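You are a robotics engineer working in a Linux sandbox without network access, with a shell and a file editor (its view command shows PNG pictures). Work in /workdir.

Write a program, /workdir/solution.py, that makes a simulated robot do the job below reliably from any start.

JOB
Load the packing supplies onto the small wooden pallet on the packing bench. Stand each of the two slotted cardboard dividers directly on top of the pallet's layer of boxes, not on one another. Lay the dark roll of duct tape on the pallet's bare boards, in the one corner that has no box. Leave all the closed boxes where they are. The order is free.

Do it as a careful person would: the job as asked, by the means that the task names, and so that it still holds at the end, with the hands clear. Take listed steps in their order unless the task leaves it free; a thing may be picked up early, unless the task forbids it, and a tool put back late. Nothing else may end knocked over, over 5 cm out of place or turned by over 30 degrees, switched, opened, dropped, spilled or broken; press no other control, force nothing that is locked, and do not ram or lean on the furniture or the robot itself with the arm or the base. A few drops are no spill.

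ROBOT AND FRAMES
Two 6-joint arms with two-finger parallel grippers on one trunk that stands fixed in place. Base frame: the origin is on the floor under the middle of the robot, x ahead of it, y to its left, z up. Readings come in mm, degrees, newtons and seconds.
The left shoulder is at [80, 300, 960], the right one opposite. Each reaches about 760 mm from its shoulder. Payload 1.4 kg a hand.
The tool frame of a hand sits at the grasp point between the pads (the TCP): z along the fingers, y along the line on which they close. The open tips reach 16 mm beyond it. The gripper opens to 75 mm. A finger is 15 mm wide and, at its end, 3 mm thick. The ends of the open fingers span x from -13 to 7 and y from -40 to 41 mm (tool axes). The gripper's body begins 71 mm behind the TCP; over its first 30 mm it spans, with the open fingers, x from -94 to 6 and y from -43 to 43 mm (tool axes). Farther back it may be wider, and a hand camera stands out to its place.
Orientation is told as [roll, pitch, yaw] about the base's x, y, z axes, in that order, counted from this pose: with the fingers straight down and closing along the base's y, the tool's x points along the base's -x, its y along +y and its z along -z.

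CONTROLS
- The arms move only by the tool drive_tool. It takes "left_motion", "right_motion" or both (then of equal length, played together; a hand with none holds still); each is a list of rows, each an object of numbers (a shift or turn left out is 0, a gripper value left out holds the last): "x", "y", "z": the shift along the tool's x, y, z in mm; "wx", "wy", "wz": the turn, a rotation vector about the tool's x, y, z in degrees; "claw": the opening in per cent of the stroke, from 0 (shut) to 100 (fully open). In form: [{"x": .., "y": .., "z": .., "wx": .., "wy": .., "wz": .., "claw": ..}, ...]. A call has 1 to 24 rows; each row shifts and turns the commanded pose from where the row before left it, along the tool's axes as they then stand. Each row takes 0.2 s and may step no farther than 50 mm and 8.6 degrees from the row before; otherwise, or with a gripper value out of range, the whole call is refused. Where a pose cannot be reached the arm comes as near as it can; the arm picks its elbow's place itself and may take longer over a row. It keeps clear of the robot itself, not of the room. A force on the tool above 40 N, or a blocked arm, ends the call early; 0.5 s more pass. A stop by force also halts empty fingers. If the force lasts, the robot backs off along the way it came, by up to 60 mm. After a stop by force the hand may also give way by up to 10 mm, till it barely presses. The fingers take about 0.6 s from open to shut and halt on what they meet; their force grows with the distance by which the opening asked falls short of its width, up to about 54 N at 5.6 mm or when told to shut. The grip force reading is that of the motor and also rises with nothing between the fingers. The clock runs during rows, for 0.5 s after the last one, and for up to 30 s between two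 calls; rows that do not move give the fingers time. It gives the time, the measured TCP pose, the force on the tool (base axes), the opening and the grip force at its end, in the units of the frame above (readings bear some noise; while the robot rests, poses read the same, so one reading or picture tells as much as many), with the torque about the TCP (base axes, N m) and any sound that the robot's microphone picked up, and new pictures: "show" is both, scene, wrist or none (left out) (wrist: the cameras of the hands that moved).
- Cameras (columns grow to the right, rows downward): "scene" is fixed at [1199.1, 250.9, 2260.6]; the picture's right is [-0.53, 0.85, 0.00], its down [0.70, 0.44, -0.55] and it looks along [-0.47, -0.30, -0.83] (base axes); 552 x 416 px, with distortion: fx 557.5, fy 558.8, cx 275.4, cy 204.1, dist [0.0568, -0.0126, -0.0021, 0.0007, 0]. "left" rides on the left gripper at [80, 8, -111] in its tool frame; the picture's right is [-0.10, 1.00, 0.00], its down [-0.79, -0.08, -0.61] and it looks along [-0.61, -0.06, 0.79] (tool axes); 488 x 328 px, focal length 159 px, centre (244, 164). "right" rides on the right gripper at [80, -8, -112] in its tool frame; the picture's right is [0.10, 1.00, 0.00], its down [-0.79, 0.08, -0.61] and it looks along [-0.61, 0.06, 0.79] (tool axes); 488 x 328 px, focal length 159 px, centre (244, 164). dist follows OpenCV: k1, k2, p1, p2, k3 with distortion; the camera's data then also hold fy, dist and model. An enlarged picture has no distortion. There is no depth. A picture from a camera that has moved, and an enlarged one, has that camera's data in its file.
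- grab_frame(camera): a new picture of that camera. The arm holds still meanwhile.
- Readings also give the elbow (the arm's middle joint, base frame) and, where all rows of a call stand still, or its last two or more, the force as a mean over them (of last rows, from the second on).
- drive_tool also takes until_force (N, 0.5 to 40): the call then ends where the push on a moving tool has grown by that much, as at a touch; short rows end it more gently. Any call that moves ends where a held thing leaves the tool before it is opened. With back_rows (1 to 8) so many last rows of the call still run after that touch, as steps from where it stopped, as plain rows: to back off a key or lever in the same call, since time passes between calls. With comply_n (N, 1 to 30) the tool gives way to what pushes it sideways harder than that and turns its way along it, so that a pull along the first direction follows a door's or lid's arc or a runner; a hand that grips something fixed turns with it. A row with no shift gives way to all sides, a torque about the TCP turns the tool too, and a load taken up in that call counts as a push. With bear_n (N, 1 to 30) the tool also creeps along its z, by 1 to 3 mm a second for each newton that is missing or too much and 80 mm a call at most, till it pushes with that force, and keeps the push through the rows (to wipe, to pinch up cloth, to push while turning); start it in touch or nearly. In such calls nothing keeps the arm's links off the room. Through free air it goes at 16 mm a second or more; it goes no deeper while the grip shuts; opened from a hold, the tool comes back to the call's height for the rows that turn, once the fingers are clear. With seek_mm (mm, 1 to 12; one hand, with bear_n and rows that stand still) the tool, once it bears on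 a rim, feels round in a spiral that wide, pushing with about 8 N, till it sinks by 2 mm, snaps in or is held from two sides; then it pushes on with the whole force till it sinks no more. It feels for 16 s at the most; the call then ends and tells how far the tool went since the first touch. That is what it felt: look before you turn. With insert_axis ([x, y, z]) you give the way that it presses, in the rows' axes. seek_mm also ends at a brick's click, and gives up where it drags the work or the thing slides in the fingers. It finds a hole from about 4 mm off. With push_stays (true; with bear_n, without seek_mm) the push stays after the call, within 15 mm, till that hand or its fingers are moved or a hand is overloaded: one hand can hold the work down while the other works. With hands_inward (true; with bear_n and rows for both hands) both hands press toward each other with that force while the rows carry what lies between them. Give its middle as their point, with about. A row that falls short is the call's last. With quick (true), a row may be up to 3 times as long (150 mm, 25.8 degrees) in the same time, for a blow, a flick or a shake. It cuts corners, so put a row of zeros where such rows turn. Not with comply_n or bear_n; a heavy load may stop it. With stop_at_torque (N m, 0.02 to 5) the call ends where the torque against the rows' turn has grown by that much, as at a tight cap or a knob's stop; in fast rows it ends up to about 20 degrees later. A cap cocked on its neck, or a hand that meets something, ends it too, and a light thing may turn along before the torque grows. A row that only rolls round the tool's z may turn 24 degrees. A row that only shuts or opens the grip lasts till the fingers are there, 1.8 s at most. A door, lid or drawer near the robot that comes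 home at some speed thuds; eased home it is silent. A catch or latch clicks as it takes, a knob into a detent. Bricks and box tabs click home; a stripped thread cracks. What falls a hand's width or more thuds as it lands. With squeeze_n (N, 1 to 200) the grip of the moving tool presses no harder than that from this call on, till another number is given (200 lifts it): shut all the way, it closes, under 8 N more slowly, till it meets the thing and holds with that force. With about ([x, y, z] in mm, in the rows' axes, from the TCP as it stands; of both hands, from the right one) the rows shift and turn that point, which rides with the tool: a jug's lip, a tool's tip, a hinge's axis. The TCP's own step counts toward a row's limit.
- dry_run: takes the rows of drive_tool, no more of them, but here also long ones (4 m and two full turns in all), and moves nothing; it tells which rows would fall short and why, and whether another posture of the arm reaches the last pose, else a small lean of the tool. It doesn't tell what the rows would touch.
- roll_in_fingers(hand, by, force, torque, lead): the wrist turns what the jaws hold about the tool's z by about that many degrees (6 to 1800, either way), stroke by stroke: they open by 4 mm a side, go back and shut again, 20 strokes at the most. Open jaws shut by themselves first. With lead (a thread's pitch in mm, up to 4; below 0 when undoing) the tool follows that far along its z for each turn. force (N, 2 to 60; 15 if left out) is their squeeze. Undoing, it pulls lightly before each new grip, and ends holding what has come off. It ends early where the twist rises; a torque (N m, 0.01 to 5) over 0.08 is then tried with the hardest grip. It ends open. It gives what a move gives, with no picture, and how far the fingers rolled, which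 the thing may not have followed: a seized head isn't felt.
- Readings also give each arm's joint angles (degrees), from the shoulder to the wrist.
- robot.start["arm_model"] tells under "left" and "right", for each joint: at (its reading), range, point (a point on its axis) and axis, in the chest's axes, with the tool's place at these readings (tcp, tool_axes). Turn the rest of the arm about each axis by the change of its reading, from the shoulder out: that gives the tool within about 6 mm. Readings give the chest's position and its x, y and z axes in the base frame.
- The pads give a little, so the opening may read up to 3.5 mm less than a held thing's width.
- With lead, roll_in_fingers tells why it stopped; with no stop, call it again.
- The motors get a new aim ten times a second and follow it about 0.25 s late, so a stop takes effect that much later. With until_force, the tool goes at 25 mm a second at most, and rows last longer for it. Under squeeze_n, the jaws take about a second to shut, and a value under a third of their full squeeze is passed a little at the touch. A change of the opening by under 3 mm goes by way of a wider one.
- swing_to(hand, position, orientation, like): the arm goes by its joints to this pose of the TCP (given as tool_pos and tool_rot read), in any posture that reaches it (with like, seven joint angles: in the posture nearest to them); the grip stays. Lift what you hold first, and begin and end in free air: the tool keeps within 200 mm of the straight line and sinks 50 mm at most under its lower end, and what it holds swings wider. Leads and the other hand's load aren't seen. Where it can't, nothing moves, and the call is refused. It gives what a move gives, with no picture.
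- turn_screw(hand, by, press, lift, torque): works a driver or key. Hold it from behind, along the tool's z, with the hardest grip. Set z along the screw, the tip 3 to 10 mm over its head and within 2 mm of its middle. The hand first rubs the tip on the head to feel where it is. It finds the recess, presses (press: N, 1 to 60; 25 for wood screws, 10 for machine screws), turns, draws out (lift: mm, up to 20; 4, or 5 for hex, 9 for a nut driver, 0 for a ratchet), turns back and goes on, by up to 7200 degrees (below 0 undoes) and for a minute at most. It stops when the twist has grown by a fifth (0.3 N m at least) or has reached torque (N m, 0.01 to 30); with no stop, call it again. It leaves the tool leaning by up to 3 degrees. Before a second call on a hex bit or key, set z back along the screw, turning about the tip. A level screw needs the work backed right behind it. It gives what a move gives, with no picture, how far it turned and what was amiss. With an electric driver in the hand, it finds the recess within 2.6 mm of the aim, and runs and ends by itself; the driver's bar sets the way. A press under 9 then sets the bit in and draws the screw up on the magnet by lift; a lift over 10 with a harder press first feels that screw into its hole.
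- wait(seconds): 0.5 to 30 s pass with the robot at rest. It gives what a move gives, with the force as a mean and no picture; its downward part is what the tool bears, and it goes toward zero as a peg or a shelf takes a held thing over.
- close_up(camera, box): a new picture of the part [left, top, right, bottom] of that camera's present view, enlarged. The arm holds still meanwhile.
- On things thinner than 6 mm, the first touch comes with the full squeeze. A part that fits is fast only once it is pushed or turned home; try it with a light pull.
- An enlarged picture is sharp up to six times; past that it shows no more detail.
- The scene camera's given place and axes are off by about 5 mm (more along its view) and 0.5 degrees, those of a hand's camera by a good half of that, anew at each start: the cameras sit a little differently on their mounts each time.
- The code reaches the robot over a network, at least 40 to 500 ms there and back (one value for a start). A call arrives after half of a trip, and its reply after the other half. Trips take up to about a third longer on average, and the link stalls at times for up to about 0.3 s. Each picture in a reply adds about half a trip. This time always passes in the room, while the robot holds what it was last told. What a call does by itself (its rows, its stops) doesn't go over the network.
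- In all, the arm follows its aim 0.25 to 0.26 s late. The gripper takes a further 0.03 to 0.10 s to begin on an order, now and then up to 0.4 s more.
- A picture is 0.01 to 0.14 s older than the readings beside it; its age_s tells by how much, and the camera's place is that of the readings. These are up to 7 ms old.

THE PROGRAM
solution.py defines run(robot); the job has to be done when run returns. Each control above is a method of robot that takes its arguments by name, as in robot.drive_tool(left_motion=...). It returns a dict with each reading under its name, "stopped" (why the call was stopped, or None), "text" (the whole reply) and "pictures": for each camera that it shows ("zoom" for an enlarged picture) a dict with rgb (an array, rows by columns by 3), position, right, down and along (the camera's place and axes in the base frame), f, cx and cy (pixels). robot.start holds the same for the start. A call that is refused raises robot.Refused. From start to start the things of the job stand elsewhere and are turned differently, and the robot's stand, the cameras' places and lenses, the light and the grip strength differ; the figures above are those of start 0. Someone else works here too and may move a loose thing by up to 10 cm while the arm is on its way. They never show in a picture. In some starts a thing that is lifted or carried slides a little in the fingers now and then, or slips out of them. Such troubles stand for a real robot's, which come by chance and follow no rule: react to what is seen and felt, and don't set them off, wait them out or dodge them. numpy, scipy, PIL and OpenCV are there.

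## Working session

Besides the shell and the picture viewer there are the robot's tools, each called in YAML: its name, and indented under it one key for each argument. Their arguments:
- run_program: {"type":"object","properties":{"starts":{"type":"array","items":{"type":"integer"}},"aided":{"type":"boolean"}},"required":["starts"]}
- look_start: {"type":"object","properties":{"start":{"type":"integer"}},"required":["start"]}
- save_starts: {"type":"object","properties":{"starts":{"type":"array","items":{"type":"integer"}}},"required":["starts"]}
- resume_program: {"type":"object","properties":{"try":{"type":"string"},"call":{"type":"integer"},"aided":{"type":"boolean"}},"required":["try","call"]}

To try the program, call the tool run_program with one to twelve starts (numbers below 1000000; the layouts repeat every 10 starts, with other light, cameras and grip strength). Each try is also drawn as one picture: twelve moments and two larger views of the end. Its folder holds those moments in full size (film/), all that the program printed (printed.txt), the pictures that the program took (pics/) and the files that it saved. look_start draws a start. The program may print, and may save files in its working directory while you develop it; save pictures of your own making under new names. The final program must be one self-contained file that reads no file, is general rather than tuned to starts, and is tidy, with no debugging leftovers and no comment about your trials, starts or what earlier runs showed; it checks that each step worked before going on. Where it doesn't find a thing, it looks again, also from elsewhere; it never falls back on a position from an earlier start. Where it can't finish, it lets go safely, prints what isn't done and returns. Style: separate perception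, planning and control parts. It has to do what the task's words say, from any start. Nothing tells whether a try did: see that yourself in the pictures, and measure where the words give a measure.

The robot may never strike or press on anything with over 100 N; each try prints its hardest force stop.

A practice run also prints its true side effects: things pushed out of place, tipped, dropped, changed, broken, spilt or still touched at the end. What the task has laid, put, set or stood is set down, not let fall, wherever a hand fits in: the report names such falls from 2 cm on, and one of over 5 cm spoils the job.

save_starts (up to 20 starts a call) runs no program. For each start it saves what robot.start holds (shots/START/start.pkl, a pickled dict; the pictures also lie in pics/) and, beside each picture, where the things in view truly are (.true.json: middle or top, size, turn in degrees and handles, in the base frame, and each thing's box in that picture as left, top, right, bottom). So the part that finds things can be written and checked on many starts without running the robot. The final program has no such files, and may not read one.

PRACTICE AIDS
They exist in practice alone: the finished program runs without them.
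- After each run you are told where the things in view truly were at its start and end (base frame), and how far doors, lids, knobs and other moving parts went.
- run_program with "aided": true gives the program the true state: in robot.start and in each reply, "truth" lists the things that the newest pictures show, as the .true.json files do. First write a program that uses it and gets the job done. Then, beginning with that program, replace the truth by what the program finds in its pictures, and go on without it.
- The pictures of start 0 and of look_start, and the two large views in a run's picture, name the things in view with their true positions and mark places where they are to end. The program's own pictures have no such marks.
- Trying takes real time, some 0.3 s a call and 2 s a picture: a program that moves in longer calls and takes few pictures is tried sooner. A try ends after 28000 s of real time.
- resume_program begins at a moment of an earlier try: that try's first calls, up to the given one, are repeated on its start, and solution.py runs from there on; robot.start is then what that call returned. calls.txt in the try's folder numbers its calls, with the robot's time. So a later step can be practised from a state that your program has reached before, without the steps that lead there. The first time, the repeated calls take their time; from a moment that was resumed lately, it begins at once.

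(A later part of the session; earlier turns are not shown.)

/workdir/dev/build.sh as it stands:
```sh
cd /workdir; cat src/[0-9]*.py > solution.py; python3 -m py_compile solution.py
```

```bash
cd /workdir && sed -n 860,1290p solution.py
```

```text
        """Shoulder, elbow, wrist pitch joint and wrist, the tool's place and its axes."""
        angles = np.radians((joints - self.zero) * self.sign)[..., None]
        heading, sideways, roll = angles[..., 0, :], angles[..., 4, :], angles[..., 5, :]
        ahead = np.cos(heading) * X + np.sin(heading) * Y
        pitches = np.cumsum(angles[..., 1:4, :], axis=-2)
        ways = np.sin(pitches) * ahead[..., None, :] + np.cos(pitches) * Z
        links = np.concatenate([ahead[..., None, :], ways], -2) * self.lengths[:, None]
        points = self.base + np.cumsum(links, axis=-2)
        z = np.cos(sideways) * ways[..., 2, :] + np.sin(sideways) * np.cross(Z, ahead)
        x = np.cos(pitches[..., 2, :]) * ahead - np.sin(pitches[..., 2, :]) * Z
        x = np.cos(roll) * x + np.sin(roll) * np.cross(z, x)
        R = np.stack([x, np.cross(z, x), z], -1)
        return points, points[..., 3, :] + R @ self.offset, R

    def pose(self, joints):
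        return Pose(*self.chain(joints)[1:])

    def sweep(self, start, end, step, turn_step):
        """Postures from one to another, evenly spaced so that the tool's steps are no larger than these."""
        _, p, R = self.chain(np.linspace(start, end, 9))
        shifts, turns = np.diff(p, axis=0), turn_vector(R[1:] @ np.swapaxes(R[:-1], 1, 2))
        longest = np.linalg.norm([shifts / step, turns / turn_step], axis=-1).max()
        return np.linspace(start, end, int(8 * longest) + 2)

    def twists(self, joints):
        """For each joint, the twist about the tool's place that one degree of it makes."""
        pose = self.pose(joints)
        return np.array([10 * pose.twist_to(self.pose(joints + nudge), pose.p) for nudge in np.eye(6) / 10])

    def hand_balls(self, opening):
        """Fingers, gripper body, wrist and camera as rows of place in the tool frame and radius."""
        finger = [[-3, 2, 10, 6], [-4, 4, -4, 9], [-8, 6, -20, 12], [-13, 8, -38, 16], [-18, 10, -58, 20]]
        balls = [[x, side * (opening / 2 + y), z, r] for x, y, z, r in finger for side in (-1, 1)]
        balls += [[x, y, -84, 20] for x in (-12, -45, -78) for y in (-32, 0, 32)]
        balls += [[-44, 0, -125, 34], [-44, 0, -166, 38], [-100, 0, -166, 38], [*self.camera, 16], [40, 0, -125, 12]]
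        return np.array(balls, float)

    def body(self, joints, opening):
        """The arm with its hand as spheres, for one posture or for each of many."""
        points, p, R = self.chain(joints)
        shares = np.linspace(0, 1, 6)[1:, None]
        links = [points[..., k:k + 1, :] * (1 - shares) + points[..., k + 1:k + 2, :] * shares for k in (0, 1)]
        hand = self.hand_balls(opening)
        centres = np.concatenate([*links, p[..., None, :] + hand[:, :3] @ np.swapaxes(R, -1, -2)], -2)
        return Balls(centres, np.concatenate([np.full(10, 42.0), hand[:, 3]]))


class Space:
    """Where one arm may move: among these solids, with this opening and perhaps a load (points in the tool frame).

    A way is a list of postures; on each leg between two of them all joints turn evenly.
    `hazard` tells for places of the load how bad it would be to lose it there.
    """

    def __init__(self, arm, solids, opening, load=None, hazard=None):
        self.arm, self.solids, self.opening, self.hazard = arm, solids, opening, hazard
        self.load = np.zeros((0, 3)) if load is None else load
        self.rng = np.random.default_rng(0)

    def gaps(self, joints):
        """For one posture or each of many, how far each part of the arm and the load is from the nearest solid."""
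        body, (_, p, R) = self.arm.body(joints, self.opening), self.arm.chain(joints)
        points = np.concatenate([body.centres, p[..., None, :] + self.load @ np.swapaxes(R, -1, -2)], -2)
        radii = np.concatenate([body.radii, np.zeros(len(self.load))])
        return np.min([solid.distance(points) for solid in self.solids], 0) - radii

    def room(self, poses):
        """The least slack and the least gap of the arm at these poses; no gap if one is out of reach."""
        joints, slack = self.arm.solve(np.array([pose.p for pose in poses]), np.array([pose.R for pose in poses]))
        return slack.min(), self.gaps(joints).min() if slack.min() > 0 else 0.0

    def passable(self, way):
        return self._clear(way, self._test(way[0], way[-1], 15.0))

    def route(self, start, goal):
        """A clear way from one posture to another, or None."""
        for margin in (35.0, 20.0, 10.0):
            free = self._test(start, goal, margin)
            way = [start, goal] if self._clear([start, goal], free) else self._connect(start, goal, free)
            if way:
                return self._improve(way, free)
        return None

    def _test(self, start, goal, margin):
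        """A test for postures: `margin` off all solids, or toward the way's ends as far off as these are."""
        ends = [(self.arm.pose(joints).p, self.gaps(joints)) for joints in (start, goal)]
        growth = np.r_[np.full(len(ends[0][1]) - len(self.load), 0.12), np.full(len(self.load), 0.3)]

        def free(joints):
            p, least = self.arm.chain(joints)[1], margin
            for place, gaps in ends:
                away = np.linalg.norm(p - place, axis=1)
                least = np.minimum(least, gaps - 2 + growth * np.maximum(away - 25, 0)[:, None])
            return (self.gaps(joints) >= least).all(1)
        return free

    def _clear(self, way, free):
        return all(free(self.arm.sweep(a, b, 15.0, 4.0)).all() for a, b in zip(way, way[1:]))

    def _cost(self, start, end):
        """How long and how hazardous a leg is, or each of many."""
        _, p, R = self.arm.chain(np.linspace(start, end, 5))
        length = np.linalg.norm(np.diff(p, axis=0), axis=-1).sum(0) + np.linalg.norm(end - start, axis=-1)
        hazard = self.hazard(p + R @ self.load.mean(0)).mean(0) if self.hazard else 0.0
        return (40 + length) * (1 + hazard)

    def _near(self, joints, scale, rise=0.0):
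        """Random postures near these, as far as they are well in reach; a load stays as level as it is."""
        _, p, R = self.arm.chain(joints)
        spread = scale * self.rng.normal([0, 0, rise, 0, 0], [80, 70, 70, 12, 12], (len(joints), 5))
        R = turn(spread[:, 3:4] * Z) @ R @ turn(spread[:, 4:] * Y * (len(self.load) == 0))
        joints, slack = self.arm.solve(p + spread[:, :3], R)
        return joints[slack > 6]

    def _connect(self, start, goal, free):
        """A cheap way by random stops (A*, testing each leg only when it comes up), or None."""
        shares, scales = self.rng.uniform([-0.2, 0.3], [1.2, 1.3], (4000, 2)).T[..., None]
        stops = self._near(start + np.clip(shares, 0, 1) * (goal - start), scales, rise=80.0)
        stops = stops[free(stops)]
        spaced = np.sort(np.unique(self.arm.chain(stops)[1] // 45, axis=0, return_index=True)[1])
        stops = np.vstack([start, goal, stops[spaced[:300]]])
        to_goal, queue, reached = self._cost(stops, goal), [(0.0, 0.0, [0])], set()
        while queue:
            _, cost, way = heapq.heappop(queue)
            if way[-1] in reached or not self._clear(stops[way[-2:]], free):
                continue
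            if way[-1] == 1:
                return list(stops[way])
            reached.add(way[-1])
            costs = cost + self._cost(stops[way[-1]], stops)
            for k in {1, *np.argsort(costs)[:30]} - reached:
                heapq.heappush(queue, (costs[k] + to_goal[k] * (k != 1), costs[k], way + [k]))
        return None

    def _improve(self, way, free):
        """Drops the stops that a way can do without, and shifts the others while that makes it cheaper."""
        for scale in (0.5, 0.3, 0.3, 0.15, 0.15):
            for k in range(len(way) - 2, 0, -1):
                before, after = way[k - 1], way[k + 1]
                stops = np.vstack([way[k], self._near(np.tile(way[k], (40, 1)), scale)])
                costs = self._cost(before, stops) + self._cost(stops, after)
                if self._cost(before, after) < costs[0] and self._clear([before, after], free):
                    del way[k]
                    continue
                better = [stops[i] for i in np.argsort(costs) if costs[i] < costs[0]]
                way[k] = next((stop for stop in better if self._clear([before, stop, after], free)), way[k])
        return way


# ======================================================================================
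# Planning: grips and places
# ======================================================================================

HOVER = 46.0                                # how high over its place a carried thing arrives
FLATTEST_PINCH = 73.0                       # a roll that asks for a flatter hand is drawn nearer first
FINGER_CORNER = np.array([7.0, 0.0, 16.0])  # the corner of a fingertip that is lowest when the tool leans forward


@dataclass
class Stage:
    """A pose of the tool in a thing's frame, how near the hand has to come to it, and in what strides."""
    pose: Pose
    within: float
    stride: float


@dataclass
class Grip:
    """A way to hold a thing; the poses are the tool's, in the thing's frame."""
    stages: list    # the hand looks from each, and shuts at the last
    then: Pose      # where it goes next
    opening: float  # while it approaches
    widths: tuple   # least and greatest opening while it holds
    cost: float

    @property
    def pose(self):
        return self.stages[-1].pose

    @property
    def pitch(self):
        return 180 - self.pose.tilt


def divider_grips():
    """Pinches of a panel's free end, near its top, from the side."""
    ends = [(np.array([side * DIVIDER[0] / 2, cross]), 90 + 90 * side, 0.0)
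            for side in (-1, 1) for cross in (-CROSS_PANEL_Y, CROSS_PANEL_Y)]
    ends += [(np.array([0, side * DIVIDER[1] / 2]), -90 * side, 8.0) for side in (-1, 1)]
    for end, heading, cost in ends:
        ahead = turn(heading * Z) @ X
        for depth, height, extra in ((53, 120, 0), (42, 118, 3), (30, 118, 9), (20, 108, 15)):
            for pitch in range(50, 96, 5):
                pose = Pose(np.array([*end, height]) + depth * ahead, tool_axes(heading, pitch))
                stages = [Stage(pose.shifted(-(depth + 85) * ahead + 30 * Z), 25, 30),
                          Stage(pose.shifted(-(depth + 32) * ahead), 6, 30), Stage(pose, 2.5, 25)]
                yield Grip(stages, pose.shifted(28 * Z), 60.0, (0.2, 5.0), cost + extra + 0.1 * abs(pitch - 75))


def dip_stages(frame, corner, pitch):
    """Stages that dip the fingertips' lowest corner into a roll, at this point of a frame that faces the roll."""
    pose = frame @ Pose(np.array(corner), tool_axes(0, pitch)) @ Pose(-FINGER_CORNER, np.eye(3))
    ahead, dip = frame.R[:, 0], TAPE_HEIGHT - corner[2]
    return [Stage(pose.shifted(-75 * ahead + 95 * Z), 25, 30), Stage(pose.shifted(-20 * ahead + (dip + 22) * Z), 6, 30),
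            Stage(pose.shifted((dip + 7) * Z), 3, 15), Stage(pose, 2.2, 9)]


def tape_grips(heading, deepest=28.0, chord=42.0):
    """Pinches of the roll's wall at its left or right, as steep as reach allows.

    One finger dips into the hole, as deep as lets it take up only `chord` of the hole's width.
    """
    for pitch in range(30, 84, 2):
        slope = np.radians(pitch)
        dip = min(deepest, (chord - 15 * np.cos(slope)) / np.tan(slope))
        behind, before = dip * np.tan(slope), min(dip / np.tan(slope), 15 * np.cos(slope))
        inner = np.sqrt(HOLE_RADIUS ** 2 - ((behind + before) / 2) ** 2)
        for side in (-1, 1):
            for swing in (0, -8, 8):
                frame = Pose.upright([0, 0, 0], heading + swing)
                corner = [(behind - before) / 2, side * (inner + TAPE_RADIUS) / 2, TAPE_HEIGHT - dip]
                stages = dip_stages(frame, corner, pitch)
                lifted = stages[-1].pose.shifted(frame([-8, 0, 28]))
                yield Grip(stages, lifted, 58.0, (12.0, 36.0), 0.5 * pitch + 0.05 * abs(swing) + 0.5 * side)


def tape_hooks(heading, pull=32.0, play=4.0):
    """Ways to draw a far roll nearer: the shut fingers dip into its hole and pull at the near rim."""
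    frame = Pose.upright([0, 0, 0], heading)
    for pitch in range(60, 80, 2):
        for dip in (9.0, 7.0, 5.0):
            corner = [dip * np.tan(np.radians(pitch)) + play - HOLE_RADIUS, 0, TAPE_HEIGHT - dip]
            stages = dip_stages(frame, corner, pitch)
            pulled = stages[-1].pose.shifted(frame([-pull - play, 0, 0]))
            yield Grip(stages, pulled, 0.0, (-5.0, 5.0), 0.5 * pitch - dip)


@dataclass
class Hold:
    """A thing in a hand."""
    hand: object
    thing: Thing
    grip: Grip
    held: Pose  # the thing's pose in the tool frame

    @property
    def pose(self):
        return self.hand.pose @ self.held

    @property
    def swing(self):
        """How far the thing has swung down in the fingers, beyond what a level hand makes up for."""
        return max(min(self.grip.pose.tilt, 92) - self.held.inverse().tilt, 0)

    @property
    def loose(self):
        """Whether a roll has slid so far that little is left of the fingers' dip into it."""
        meant, left = (TAPE_HEIGHT - tool(FINGER_CORNER)[2] for tool in (self.grip.pose, self.held.inverse()))
        return self.thing.shape is TAPE_SHAPE and left < min(0.7 * meant, meant - 4)

    def envelope(self):
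        """Points in the tool frame that the thing takes up, or would if it swung; those may come nearer to things."""
        points, up = self.thing.shape.points, 15 * self.held.R[:, 2]
        foot = points[points[:, 2] == 0]
        swings = [swung(self.held, angle - self.swing)(foot) + up for angle in self.thing.shape.swings]
        return np.vstack([self.held(points), *swings])

    def over(self, place, height=0.0):
        """The tool pose that holds the thing's lowest point so high over where it is to rest.

        A thing that has swung down stays a little tilted, or the hand's camera would meet the boxes.
        """
        tool, points = place @ swung(self.held, -self.swing / 3).inverse(), self.thing.shape.points
        hanging = tool(self.held(points))
        return tool.shifted((place(points) - hanging)[hanging[:, 2].argmin()] + height * Z)

    def arrival(self, place):
        return self.over(place, HOVER)


@dataclass
class Move:
    hand: object
    grip: Grip
    place: Pose = None  # none if the thing is only drawn nearer


class Planner:
    """Chooses the hand, the grip and the place for a thing."""

    def __init__(self, hands, pallet, things):
        self.hands, self.pallet, self.things = hands, pallet, things
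        self.side = 1.0    # the end of the pallet at which the supplies wait
        self.known = 320   # how far from the pallet's middle the bench is known at that end

    def note_supplies(self):
        """Notes on which side the supplies wait, and the box that the tape lies on."""
        waiting = [thing for thing in self.things if thing.seen and not self.pallet.holds(thing)]
        if waiting and not any(thing.tries for thing in self.things):
            self.known = 800
            self.side = np.sign(sum(self.pallet.pose.local(thing.pose.p)[1] for thing in waiting))
        for thing in waiting:
            raised = thing.pose.p[2] - self.pallet.bench
            if thing.shape is TAPE_SHAPE and abs(raised - BOX[2]) < 25 and not self.pallet.stands:
                x, y, _ = BOX / 2 + [15, 50, 0]
                self.pallet.stands = [block(Pose(thing.pose.p, self.pallet.pose.R), [-x, -y, -raised], [x, y, 0])]

    def solids(self, hand, without=None):
        """All that a hand has to keep clear of."""
        plate, mast = block(ORIGIN, [-120, -450, 800], [130, 450, 890]), block(ORIGIN, [-50, -30, 800], [10, 30, 2000])
        unknown = block(self.pallet.pose, [-230, self.side * self.known, -210], [1200, self.side * 1500, 130])
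        return [plate, mast, unknown, *self.pallet.solids(), *solids_of(self.things, without),
                *(other.body() for other in self.hands if other is not hand)]

    def hazard(self, points):
        """How bad it would be to lose a thing at these points: worse high up, and near the bench's edge."""
        inside = self.pallet.pose.local(points)[..., 0] + PALLET[0] / 2
        return ((points[..., 2] - self.pallet.bench) / 100) ** 2 + np.maximum(90 - inside, 0) / 15

    def _grips(self, hand, thing, pose, for_tape=tape_grips):
        """The grips that a hand can make on a thing in this pose, best first."""
        heading = bearing(pose.p - hand.arm.base) - pose.yaw
        space, usable = Space(hand.arm, self.solids(hand, thing), 60.0), []
        for grip in for_tape(heading) if thing.shape is TAPE_SHAPE else divider_grips():
            slack, gap = space.room([pose @ grip.then, *(pose @ stage.pose for stage in grip.stages)])
            if slack > 2 and gap > 3:
                usable.append((grip.cost - min(slack, 9) - 0.1 * min(slack, 25) - 0.3 * min(gap, 20), grip))
        return [grip for _, grip in sorted(usable, key=lambda pair: pair[0])]

    def _layer_places(self, thing, least_margin=8.0):
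        """Places for a divider on the boxes, best first; the first divider goes to one end, best the far one."""
        placed = solids_of([other for other in self.things
                            if other.seen and abs(other.pose.p[2] - self.pallet.top) < 15], thing)
        places = []
        for yaw, x, y in product((0, 90, -15, 15, -30, 30, -45, 45), range(-100, 101, 20), range(-200, 201, 10)):
            pose = self.pallet.pose @ Pose.upright([x, y, 0], yaw)
            margin, points = self.pallet.margin_on_layer(pose), pose(middles(DIVIDER_SHAPE.top) * [1, 1, 0.2])
            gap = min((solid.distance(points).min() for solid in placed), default=99)
            if margin > least_margin and gap > 25 and self.pallet.off_gaps(pose) > 20:
                room = 0.0 if placed else 0.1 * abs(y) - 0.05 * self.side * y
                places.append((min(margin, 26) + 0.4 * min(gap, 70) + room - 0.2 * abs(yaw) - 0.03 * abs(x), pose))
        return [pose for _, pose in sorted(places, key=lambda pair: -pair[0])]

    def _stopovers(self, thing, taker):
        """Places to leave a thing at for the other hand: on the bench beside the pallet, or at the layer's edge."""
        solids, places = self.solids(taker, thing), []
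        near = 105 if thing.shape is DIVIDER_SHAPE else 130
        for y, x in product(range(390, 640, 30), range(-near, 1, 30)):
            pose = self.pallet.pose @ Pose.upright([x, self.side * y, self.pallet.bench - self.pallet.top])
            points = pose(thing.shape.points * [1, 1, 0.5] + 40 * Z)
            if min(solid.distance(points).min() for solid in solids) > 25 and self._grips(taker, thing, pose):
                places.append(pose)
        return places + (self._layer_places(thing, -25.0) if thing.shape is DIVIDER_SHAPE else [])

    def goals(self, thing):
        if thing.shape is DIVIDER_SHAPE:
            return self._layer_places(thing)
        off_boxes = self.pallet.pose.R @ [*np.multiply(self.pallet.shape.free, [4, 7]), 0]
        return [Pose(self.pallet.corner + off_boxes, self.pallet.pose.R)]

    def place_for(self, hold, places, spare=0.0):
        """The first of these places, turned as suits the hand, at which it can set down what it holds, or None."""
        arm, tools = hold.hand.arm, (hold.over(ORIGIN), hold.arrival(ORIGIN))
        space = Space(arm, self.solids(hold.hand, hold.thing), 50.0)
        spins = turn(np.arange(0, 360, hold.thing.shape.symmetry or 5)[:, None] * Z)
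        R = np.reshape([place.R for place in places], (-1, 1, 3, 3)) @ spins
        p = np.reshape([place.p for place in places], (-1, 1, 3)) + [R @ tool.p for tool in tools]
        joints, slack = arm.solve(p, R @ tools[0].R)
        askew, slack = np.abs(wrap(bearing(R @ tools[0].R[:, 2]) - bearing(p[0] - arm.base))), slack.min(0)
        in_reach = np.flatnonzero((slack > 6 + spare).any(1))
        for k in in_reach[::len(in_reach) // 60 + 1]:
            gap = space.gaps(joints[:, k]).min((0, 2))
            usable = (slack[k] > 6 + spare) & (gap > 3 + spare)
            if usable.any():
                merit = np.minimum(slack[k], 20) + np.minimum(gap, 25) - 0.2 * askew[k]
                return Pose(places[k].p, R[k, np.where(usable, merit, -np.inf).argmax()])
        return None

    def choices(self, hold, place):
        """Lists of places for a held thing: the planned one, others that serve, then any to take it up again from."""
        yield from ([place], [place])
        yield from (self.goals(hold.thing) for _ in range(2))
        yield self._stopovers(hold.thing, hold.hand) + [hold.thing.pose]

    def _move_to(self, hand, thing, grips, places, spare=0.0):
        for grip in grips:
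            place = self.place_for(Hold(hand, thing, grip, grip.pose.inverse()), places, spare)
            if place:
                return Move(hand, grip, place)
        return None

    def _draw_nearer(self, hand, thing, grips):
        """A pull for a roll that is too far for a deep pinch, if it still lies well on its box; else None."""
        if thing.shape is not TAPE_SHAPE or any(grip.pitch < FLATTEST_PINCH for grip in grips):
            return None
        if not any(np.linalg.norm(stand.pose(stand.half * Z) - thing.pose.p) < 15 for stand in self.pallet.stands):
            return None
        return next((Move(hand, hook) for hook in self._grips(hand, thing, thing.pose, tape_hooks)), None)

    def _moves(self, thing, hands):
        grips, goals = {hand: self._grips(hand, thing, thing.pose) for hand in hands}, self.goals(thing)
        ends = np.array([pose.p for pose in (thing.pose, *goals[:1])])
        hands = sorted(hands, key=lambda hand: np.linalg.norm(ends - hand.arm.base, axis=1).max())
        if thing.tries <= 2:
            yield from (self._draw_nearer(hand, thing, sum(grips.values(), [])) for hand in hands)
        for spare in (4.0, 0.0) if thing.shape is TAPE_SHAPE else (0.0,):
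            yield from (self._move_to(hand, thing, grips[hand][:30], goals[:8], spare) for hand in hands)
        yield from (self._move_to(hand, thing, grips[hand][::2], goals, spare=8.0) for hand in hands)
        for hand, other in permutations(self.hands):
            if grips.get(hand):
                yield self._move_to(hand, thing, grips[hand][::2], self._stopovers(thing, other))

    def plan(self, thing, hands):
        """A move of one of these hands that brings a thing to its goal or a step toward it, or None."""
        return next(filter(None, self._moves(thing, hands)), None)


# ======================================================================================
# Control
# ======================================================================================

STROKE = 75.0
JOINT_DOUBT = np.array([1.2, 1.0, 1.2, 3.0, 2.2, 2.5])  # how far the joints may truly be from their readings
FRICTION = np.array([0.2, 0.7, 0.4, 0.45, 0.2, 0.25])   # how far a joint trails its command while it moves
MOST_SAG = np.array([1.5, 3.0, 2.5, 5.5, 3.0, 3.0])     # how far weight may hold a joint off its command
FINE_JOINTS = [0, 3, 4, 5]                              # shoulder and elbow stick and jump; these don't


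def miss(tool, aim):
    """How far a tool is off its aim. Along and between the fingers it counts half, and a few degrees don't."""
    return np.linalg.norm(aim.local(tool.p) * [1, 0.5, 0.5]) + 2 * max(tool.angle_to(aim) - 3, 0)
```

```bash
cd /workdir && sed -n 1290,1700p solution.py
```

```text
    return np.linalg.norm(aim.local(tool.p) * [1, 0.5, 0.5]) + 2 * max(tool.angle_to(aim) - 3, 0)


class Setback(Exception):
    """A step didn't work as meant; the job looks again and goes on from what it sees."""


@contextmanager
def noting_setbacks():
    try:
        yield
    except Setback as setback:
        print(f"Setback: {setback}.")


class Link:
    """Calls the robot's controls and keeps the newest readings."""

    def __init__(self, robot):
        self.robot, self.readings = robot, dict(robot.start)

    def call(self, control, **arguments):
        try:
            reply = getattr(self.robot, control)(**arguments)
        except self.robot.Refused as refusal:
            raise Setback(f"{control} was refused: {refusal}") from None
        self.readings.update(reply)
        return reply


class Hand:
    """One arm with its gripper. Poses given to it and told by it are true ones, as far as the cameras have shown."""

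    def __init__(self, link, side):
        self.link, self.side = link, side
        self.nominal = Arm(link.robot.start, side)  # the arm as the readings tell it
        self.arm = Arm(link.robot.start, side)      # the arm with its joints' offsets
        self.command = self.joints                  # the soft joints trail this
        self.sag = np.zeros(6)                      # by this much apart from friction

    def _reading(self, name):
        return self.link.readings[f"{self.side}_{name}"]

    @property
    def read(self):
        spin = Rotation.from_euler("xyz", self._reading("tool_rot"), degrees=True).as_matrix()
        return Pose(np.array(self._reading("tool_pos"), float), spin @ FINGERS_DOWN)

    @property
    def joints(self):
        return self.nominal.joints(self.read)

    @property
    def pose(self):
        return self.arm.pose(self.joints)

    @property
    def opening(self):
        return self._reading("opening")

    def holds(self, widths):
        """Whether the fingers squeeze something this wide; if they have gone slack, they are shut again first."""
        for _ in range(3):
            if self._reading("finger_force") > 25:
                break
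            self.set_opening(0)
        return widths[0] < self.opening < widths[1]

    def body(self):
        return self.arm.body(self.joints, self.opening)

    def fingers(self):
        """The parts of the hand that its own camera has in view."""
        balls = self.arm.hand_balls(self.opening)[:-2]
        return Balls(self.pose(balls[:, :3]), balls[:, 3])

    def doubt(self):
        """Twists about the tool's place that the joints' doubt amounts to."""
        return self.arm.twists(self.joints) * JOINT_DOUBT[:, None]

    def learn(self, twist, other_doubt):
        """Takes the joints' share of a seen error into their offsets. False if it is too large to be theirs."""
        shares = np.linalg.lstsq(np.vstack([self.doubt(), other_doubt]).T, twist, rcond=None)[0]
        if np.linalg.norm(shares) > 4.5:
            return False
        self.arm.zero = self.arm.zero - JOINT_DOUBT * shares[:6]
        return True

    def _drive(self, rows):
        stopped = self.link.call("drive_tool", **{f"{self.side}_motion": rows})["stopped"]
        if stopped:
            self.command = self.joints
            raise Setback(f"the {self.side} hand was stopped: {stopped}")

    def _steer(self, command, step):
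        """Takes the command evenly to these joint angles, by rows of up to `step` mm."""
        postures = self.nominal.sweep(self.command, command, step, 1.5 + step / 5)
        poses = [self.nominal.pose(joints) for joints in postures]
        rows = [dict(zip(("x", "y", "z", "wx", "wy", "wz"), map(float, (*a.local(b.p), *turn_vector(a.R.T @ b.R)))))
                for a, b in zip(poses, poses[1:])]
        self.command = command
        for first in range(0, len(rows), 24):
            self._drive(rows[first:first + 24])

    def anchor(self, sag):
        """Commands the arm to stay where it is, since the robot may have given up a command it couldn't follow."""
        self.command, self.sag = self.joints + sag, sag
        pose = self.nominal.pose(self.command)
        angles = Rotation.from_matrix(pose.R @ FINGERS_DOWN).as_euler("xyz", degrees=True)
        self.link.call("swing_to", hand=self.side, position=pose.p.tolist(), orientation=angles.tolist(),
                       like=list(self._reading("joint angles")))

    def _move_joints(self, wanted, step):
        """One move toward joint angles, with the command as far beyond them as the joints will trail."""
        before = self.joints
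        self.sag = np.clip(self.sag, self.command - before - FRICTION, self.command - before + FRICTION)
        self.sag = np.clip(self.sag, -MOST_SAG, MOST_SAG)
        lead = self.sag + np.clip(2 * (wanted - before), -FRICTION, FRICTION)
        self._steer(np.clip(wanted + lead, self.arm.low + 1, self.arm.high - 1), step)
        if (np.abs(self.command - self.joints) > MOST_SAG + 3).any():
            self.anchor(self.sag)
            raise Setback(f"the {self.side} hand fell short of its way")
        moved = self.joints - before
        felt = self.command - self.joints - FRICTION * np.sign(moved)
        self.sag = np.where(np.abs(moved) > 1.0, (self.sag + felt) / 2, self.sag)

    def _nudge(self, pose, step, within):
        """One move toward a pose; the fine joints alone make it if they can come near enough."""
        trimmed, weight = self.joints, np.array([0.7, 0.7, 0.7, 1, 1, 1])
        error = self.pose.twist_to(pose, self.pose.p) * weight
        effects = self.arm.twists(trimmed)[FINE_JOINTS] * weight
        trimmed[FINE_JOINTS] += np.linalg.lstsq(effects.T, error, rcond=None)[0]
        self._move_joints(trimmed if miss(self.arm.pose(trimmed), pose) < within else self.arm.joints(pose), step)

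    def travel(self, way):
        """Passes through postures without fine correction."""
        for joints in way[1:]:
            self._move_joints(joints, 27.0)

    def reach(self, pose, within, stride=25.0):
        """Goes straight to a pose in strides, correcting after each, and as near as it can."""
        start = self.pose
        twist = start.twist_to(pose, start.p)
        count = int(max(np.linalg.norm(twist[3:]), 3 * np.linalg.norm(twist[:3])) / stride) + 1
        for share in np.arange(1, count) / count:
            self._nudge(start.turned(share * twist[:3], start.p).shifted(share * twist[3:]), stride / 2.5, 2.0)
        for _ in range(6):
            if miss(self.pose, pose) < within:
                return
            self._nudge(pose, stride / 2.5, min(0.8 * within, 3.0))

    def press_down(self, depth, step=3.0):
        """Lowers the tool by up to `depth`, till it no longer follows the command."""
        start, lead, heights = self.pose, self.command - self.joints, [self.pose.p[2]]
        for drop in np.arange(step, depth + step, step):
            self._steer(self.arm.joints(start.shifted(-drop * Z)) + lead, step)
            heights.append(self.pose.p[2])
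            if len(heights) > 4 and heights[-5] - heights[-1] < step:
                break

    def set_opening(self, opening):
        self._drive([{"claw": float(np.clip(100 * opening / STROKE, 0, 100))}])


# ======================================================================================
# The job
# ======================================================================================

UNKNOWN_BENCH = block(ORIGIN, [340, -1500, 0], [1500, 1500, 1190])  # kept clear of until the pallet is found
MOST_TRIES = 8


class Job:
    def __init__(self, robot):
        link = Link(robot)
        self.hands = [Hand(link, side) for side in ("right", "left")]
        self.eyes = Eyes(link, self.hands)
        self.things = [Thing(DIVIDER_SHAPE), Thing(DIVIDER_SHAPE), Thing(TAPE_SHAPE)]
        self.pallet = self.planner = None

    def space(self, hand, hold=None):
        solids = self.planner.solids(hand, hold and hold.thing) if self.planner else [UNKNOWN_BENCH]
        load = (hold.envelope(), self.planner.hazard) if hold else ()
        return Space(hand.arm, solids, hand.opening, *load)

    def go(self, hand, goal, hold=None, planned=None):
        """Takes a hand, perhaps with a thing in it, to a pose: by the stops of a planned way if that is still clear."""
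        space, start, end = self.space(hand, hold), hand.joints, hand.arm.joints(goal)
        way = planned and [start, *planned[1:-1], end]
        if not (way and space.passable(way)):
            way = space.route(start, end)
        if way is None:
            raise Setback(f"no clear way for the {hand.side} hand")
        hand.travel(way)

    def park(self, hand, swing=50.0):
        """Takes an empty hand up and aside, out of the scene camera's way."""
        heading = swing * np.sign(hand.arm.base[1])
        goal = Pose(hand.arm.base + turn(heading * Z) @ [310, 0, 280], tool_axes(heading, 72))
        if miss(hand.pose, goal) > 30:
            self.go(hand, goal)
            hand.anchor(np.zeros(6))

    def look_from(self, hand, target, reach=290, pitch=60):
        heading = bearing(target - hand.arm.base)
        self.go(hand, Pose(hand.arm.base + turn(heading * Z) @ [reach, 0, 320], tool_axes(heading, pitch)))

    def pallet_searches(self):
        """What each search for the pallet finds: with the arms parked in several ways, then from each hand."""
        for swing in (50.0, 75.0, 25.0):
            for hand in self.hands:
                self.park(hand, swing)
            yield self.eyes.find_pallet()
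        for hand in self.hands:
            self.look_from(hand, hand.arm.base + X, 260)
            yield self.eyes.find_pallet(hand)
            self.park(hand)

    def find_pallet(self):
        """Finds the pallet, and has both hands look at it to learn where they are."""
        self.pallet = next(filter(None, self.pallet_searches()), None)
        if self.pallet is None:
            raise Setback("the pallet is not to be seen")
        self.planner = Planner(self.hands, self.pallet, self.things)
        for hand, doubt in zip(self.hands, (10.0, 4.0)):
            for reach in (290, 260):
                self.look_from(hand, self.pallet.pose.p, reach)
                if self.eyes.tie(hand, self.pallet, doubt):
                    break
            self.park(hand)

    def survey(self):
        """Finds all things anew; for one that doesn't show, it moves the arms and then looks from the hands."""
        for thing in self.things:
            thing.seen = False
        for swing in (50.0, 75.0):
            for hand in self.hands:
                self.park(hand, swing)
            self.eyes.survey(self.pallet, self.things)
            if all(thing.seen for thing in self.things):
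                break
        for hand in self.hands:
            for missing in (thing for thing in self.things if not thing.seen):
                self.look_from(hand, missing.pose.p if missing.pose else hand.arm.base + X)
                self.eyes.survey(self.pallet, self.things, hand)
            self.park(hand)
        for thing in self.things:
            thing.pose = thing.pose if thing.seen else None
        self.planner.note_supplies()

    def close_in(self, thing, hand, stage):
        """Brings a hand to a stage of a grip, and has its camera confirm that it is there."""
        for _ in range(3):
            hand.reach(thing.pose @ stage.pose, stage.within, stage.stride)
            if not self.eyes.follow(hand, thing, self.pallet.boxes(), self.cover(thing)):
                raise Setback(f"the {thing.name} is not where it was")
            if miss(hand.pose, thing.pose @ stage.pose) < 1.3 * stage.within:
                return
        if miss(hand.pose, thing.pose @ stage.pose) > 2.5 * stage.within:
            raise Setback(f"the {hand.side} hand doesn't get to the {thing.name}")

    def approach(self, thing):
        """Plans a move and looks at the thing from the hand that is to make it; then plans by that nearer view."""
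        hands = self.hands
        for _ in range(2):
            move = self.planner.plan(thing, hands)
            if move is None:
                raise Setback(f"no hand can take the {thing.name} to its place")
            hands = [move.hand]
            move.hand.set_opening(move.grip.opening)
            self.go(move.hand, thing.pose @ move.grip.stages[0].pose)
            self.close_in(thing, move.hand, move.grip.stages[0])
        return move

    def pick(self, thing, hand, grip):
        """Closes in on a thing stage by stage and grips it; backs out again if that fails."""
        passed = [hand.pose]
        try:
            for stage in grip.stages[1:]:
                self.close_in(thing, hand, stage)
                passed.append(hand.pose)
            hold = Hold(hand, thing, grip, hand.pose.inverse() @ thing.pose)
            hand.set_opening(0)
            if not hand.holds(grip.widths):
                raise Setback(f"the fingers missed the {thing.name}")
            return hold
        except Setback:
            hand.set_opening(grip.opening)
            for pose in reversed(passed):
                hand.reach(pose, 10.0)
            raise

    def cover(self, thing):
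        return self.pallet.cover(self.things, thing)

    def check(self, hold):
        """Makes sure that a thing is still held, and notes how it lies in the fingers now."""
        hand, thing = hold.hand, hold.thing
        held = hand.holds(hold.grip.widths) and self.eyes.in_fingers(hand, thing.shape, hold.held, self.cover(thing))
        if not hand.holds(hold.grip.widths):
            raise Setback(f"the {thing.name} slipped out")
        if not held:
            raise Setback(f"the {thing.name} doesn't show in the fingers")
        hold.held = held

    def set_down(self, hold, place, planned):
        """Carries a held thing over its place and lowers it under the cameras' eyes."""
        hand, thing, swing, sightings = hold.hand, hold.thing, hold.swing, 0
        self.go(hand, hold.arrival(place), hold, planned)
        for height in (HOVER - 10, HOVER / 2, 8.0):
            self.check(hold)
            if hold.swing > swing + 10:
                raise Setback(f"the {thing.name} has swung down in the fingers")
            sightings += self.eyes.locate_load(hand, thing.shape, hold.held, self.cover(thing), 1 / (sightings + 1))
            hand.reach(hold.over(place, height), 2.5, 15.0)
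        self.land(hold, place)

    def land(self, hold, place):
        """Lowers a thing that hangs just over a place till it rests there."""
        hold.hand.press_down(hold.hand.pose.p[2] - hold.over(place).p[2] + 16)

    def let_go(self, hold):
        """Opens the fingers and draws them out the way that they came in; farther from a thing that leans on them."""
        hand, grip, start = hold.hand, hold.grip, hold.hand.pose
        rest = start @ hold.over(ORIGIN).inverse()
        hold.thing.pose = Pose.upright(rest.p, rest.yaw)
        hand.set_opening(min(grip.opening, 50.0))
        for stage in grip.stages[-2:0:-1]:
            back = hold.thing.pose.R @ (stage.pose.p - grip.pose.p)
            hand.reach(start.shifted(back + unit(back) * hold.swing), 8.0, 30.0)

    def deliver(self, hold, place):
        """Lifts a gripped thing and sets it down: at its place, else at another, else straight below the hand."""
        hand, thing = hold.hand, hold.thing
        lifted = thing.pose @ hold.grip.then
        planned = self.space(hand, hold).route(hand.arm.joints(lifted), hand.arm.joints(hold.arrival(place)))
        for attempt, places in enumerate(self.planner.choices(hold, place)):
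            with noting_setbacks():
                if attempt == 0:
                    hand.reach(lifted, 8.0, 15.0)
                self.check(hold)
                if attempt == 0 and hold.loose and thing.tries <= MOST_TRIES // 2:
                    print(f"The {thing.name} sits loosely in the fingers and is put back for a new grip.")
                    hand.reach(hold.over(thing.pose, 8.0), 2.5, 15.0)
                    self.land(hold, thing.pose)
                    return
                place = self.planner.place_for(hold, places)
                if place:
                    self.set_down(hold, place, planned if attempt == 0 else None)
                    return
            if not hand.holds(hold.grip.widths):
                return
        hand.press_down(350.0, 8.0)

    def bring(self, thing):
        thing.tries += 1
        move = self.approach(thing)
        hold = self.pick(thing, move.hand, move.grip)
        try:
            if move.place:
                self.deliver(hold, move.place)
            else:
                move.hand.reach(thing.pose @ move.grip.then, 4.0, 10.0)
        finally:
            self.let_go(hold)

    def next_thing(self):
        """A thing that is still to be moved and bears no other: dividers first, unless they keep failing."""
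        waiting = [thing for thing in self.things
                   if thing.seen and thing.tries < MOST_TRIES and not self.pallet.holds(thing)
                   and not any(thing.bears(other) for other in self.things)]
        return min(waiting, key=lambda thing: (thing.tries // 3, thing.shape is TAPE_SHAPE), default=None)

    def load_pallet(self):
        """Looks, brings one thing and looks again, until a look shows nothing more to do."""
        for _ in range(len(self.things) * MOST_TRIES + 3):
            with noting_setbacks():
                self.survey()
                thing = self.next_thing()
                if thing is None:
                    return
                self.bring(thing)

    def report(self):
        undone = [thing for thing in self.things if not (self.pallet and self.pallet.holds(thing))]
        for thing in undone:
            print(f"Not done: {thing.name}", "not in its place." if thing.seen else "not seen at the last look.")
        if not undone:
            print("Done: both dividers stand on the boxes and the tape lies in the free corner.")

    def work(self):
        for _ in range(2):
            with noting_setbacks():
                self.find_pallet()
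            if self.pallet:
                self.load_pallet()
                break
        self.report()


def run(robot):
    Job(robot).work()
```

```bash
cd /workdir && cp solution.py old/final_033_candidate.py && cat dev/harness.py && sed -n 220,240p runs/027_start117/calls.txt | cut -c1-200 && sh dev/build.sh && python3 dev/harness.py 117 >> solution.py && tail -30 solution.py | cut -c1-200
```

```text
import pickle,sys,numpy as np
s=pickle.load(open(f'/workdir/shots/{sys.argv[1]}/start.pkl','rb'))
def plain(o):
    if isinstance(o,dict): return {k:plain(v) for k,v in o.items()}
    if isinstance(o,(list,tuple,np.ndarray)): return [plain(v) for v in o]
    return o.item() if hasattr(o,'item') else o
d={'arm_model':plain(s['arm_model']),'chest position':plain(s['chest position']),'pictures':{k:{'position':plain(s['pictures'][k]['position'])} for k in ('left','right')}}
print("FIRST =",repr(d))
print('''
class Resumed:
    def __init__(s, r): s.r = r; s.start = {**r.start, **FIRST, "truth": [1]}; s.Refused = r.Refused
    def __getattr__(s, k): return getattr(s.r, k)
def run(robot):
    Job(Resumed(robot)).work()
''')
220 294.1 s drive_tool
221 295.7 s drive_tool
222 296.8 s wait
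223 296.9 s grab_frame
224 299.2 s drive_tool
225 300.4 s drive_tool
226 301.6 s drive_tool
227 302.9 s drive_tool
228 308.3 s drive_tool
229 309.3 s drive_tool
230 309.4 s grab_frame
231 309.6 s close_up
232 310.1 s close_up
233 310.8 s close_up
234 315.6 s close_up
235 318.0 s drive_tool
236 319.8 s drive_tool
237 319.9 s grab_frame
238 320.1 s close_up
239 324.4 s close_up
240 330.2 s drive_tool
def debug_truth(job, thing, hand):
    if not job.eyes.scene.link.robot.start.get("truth"): return
    r = job.eyes.scene.link.robot.close_up(camera="scene", box=job.eyes.scene.whole.window(hand.pose.p[None], 60))
    if r.get("truth"): debug("TRUE", [(o["centre"], o["yaw"], o["tilt"]) for o in r["truth"] if thing.name in o["name"]])
def debug_grip(job, hand, thing, grip):
    debug("grip miss", thing.pose.local(hand.pose.p) - grip.pose.p, turn_vector(hand.pose.R @ (thing.pose @ grip.pose).R.T), "thing", thing.pose.p)
    debug_truth(job, thing, hand)


_drive0 = Hand._drive
def _drive1(self, rows, **o):
    try: _drive0(self, rows, **o)
    finally:
        r = self.link.readings
        CLOCK['t'] = r['time_s']
        with open("moves.txt", "a") as f: f.write(f"{r['time_s']} {self.side} n{len(rows)} true {self.pose.p} aim {self.arm.pose(self.command).p} op {self.opening} ff {self._reading('finger_force')} F
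Hand._drive = _drive1



def run(robot):
    Job(robot).work()
FIRST = {'arm_model': {'left': {'at': [0.29, 4.89, 0.0, 87.49, 87.88, 90.4, -0.23], 'range': [[-148.0, 173.0], [-88.0, 118.0], [0.0, 0.0], [2.0, 175.0], [-88.0, 88.0], [2.0, 178.0], [-118.0, 118.0]], 

class Resumed:
    def __init__(s, r): s.r = r; s.start = {**r.start, **FIRST, "truth": [1]}; s.Refused = r.Refused
    def __getattr__(s, k): return getattr(s.r, k)
def run(robot):
    Job(Resumed(robot)).work()
```

resume_program:
  try: "027_start117"
  call: 229

```text
start 117: the program ran to its end; ended at 451 s after 71 calls; force stops 0; side effects: tape roll was dropped, not set down; picture: runs/034_start117/film.png
truly, at the start (base frame, mm): small cardboard divider middle [520.0, 230.0, 1085.0], turned -90.0 degrees; pallet stack top [610.0, -250.0, 1070.0], turned -90.0 degrees; small cardboard divider middle [520.0, 229.0, 935.0], turned -90.0 degrees; duct tape middle [716.0, 182.0, 994.0], turned -91.0 degrees; free pallet corner top [475.0, -50.0, 960.0], turned -90.0 degrees; cardboard box middle [476.0, -448.0, 1015.0], turned -90.0 degrees; cardboard box middle [476.0, -250.0, 1015.0], turned -90.0 degrees; cardboard box middle [610.0, -448.0, 1015.0], turned -90.0 degrees; cardboard box middle [610.0, -250.0, 1015.0], turned -91.0 degrees; small wooden pallet middle [610.0, -250.0, 910.0], turned -90.0 degrees; cardboard box middle [730.0, 230.0, 915.0], turned -90.0 degrees
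truly, at the end (base frame, mm): small cardboard divider middle [616.0, -388.0, 1145.0], turned -90.0 degrees; pallet stack top [610.0, -250.0, 1070.0], turned -90.0 degrees; small cardboard divider middle [655.0, -101.0, 1145.0], turned -90.0 degrees; duct tape middle [610.0, 224.0, 884.0], turned -126.0 degrees; cardboard box middle [476.0, -448.0, 1015.0], turned -90.0 degrees; cardboard box middle [476.0, -250.0, 1015.0], turned -90.0 degrees; cardboard box middle [610.0, -448.0, 1015.0], turned -90.0 degrees
Setback: the tape is not where it was.
Not done: tape not seen at the last look.
```

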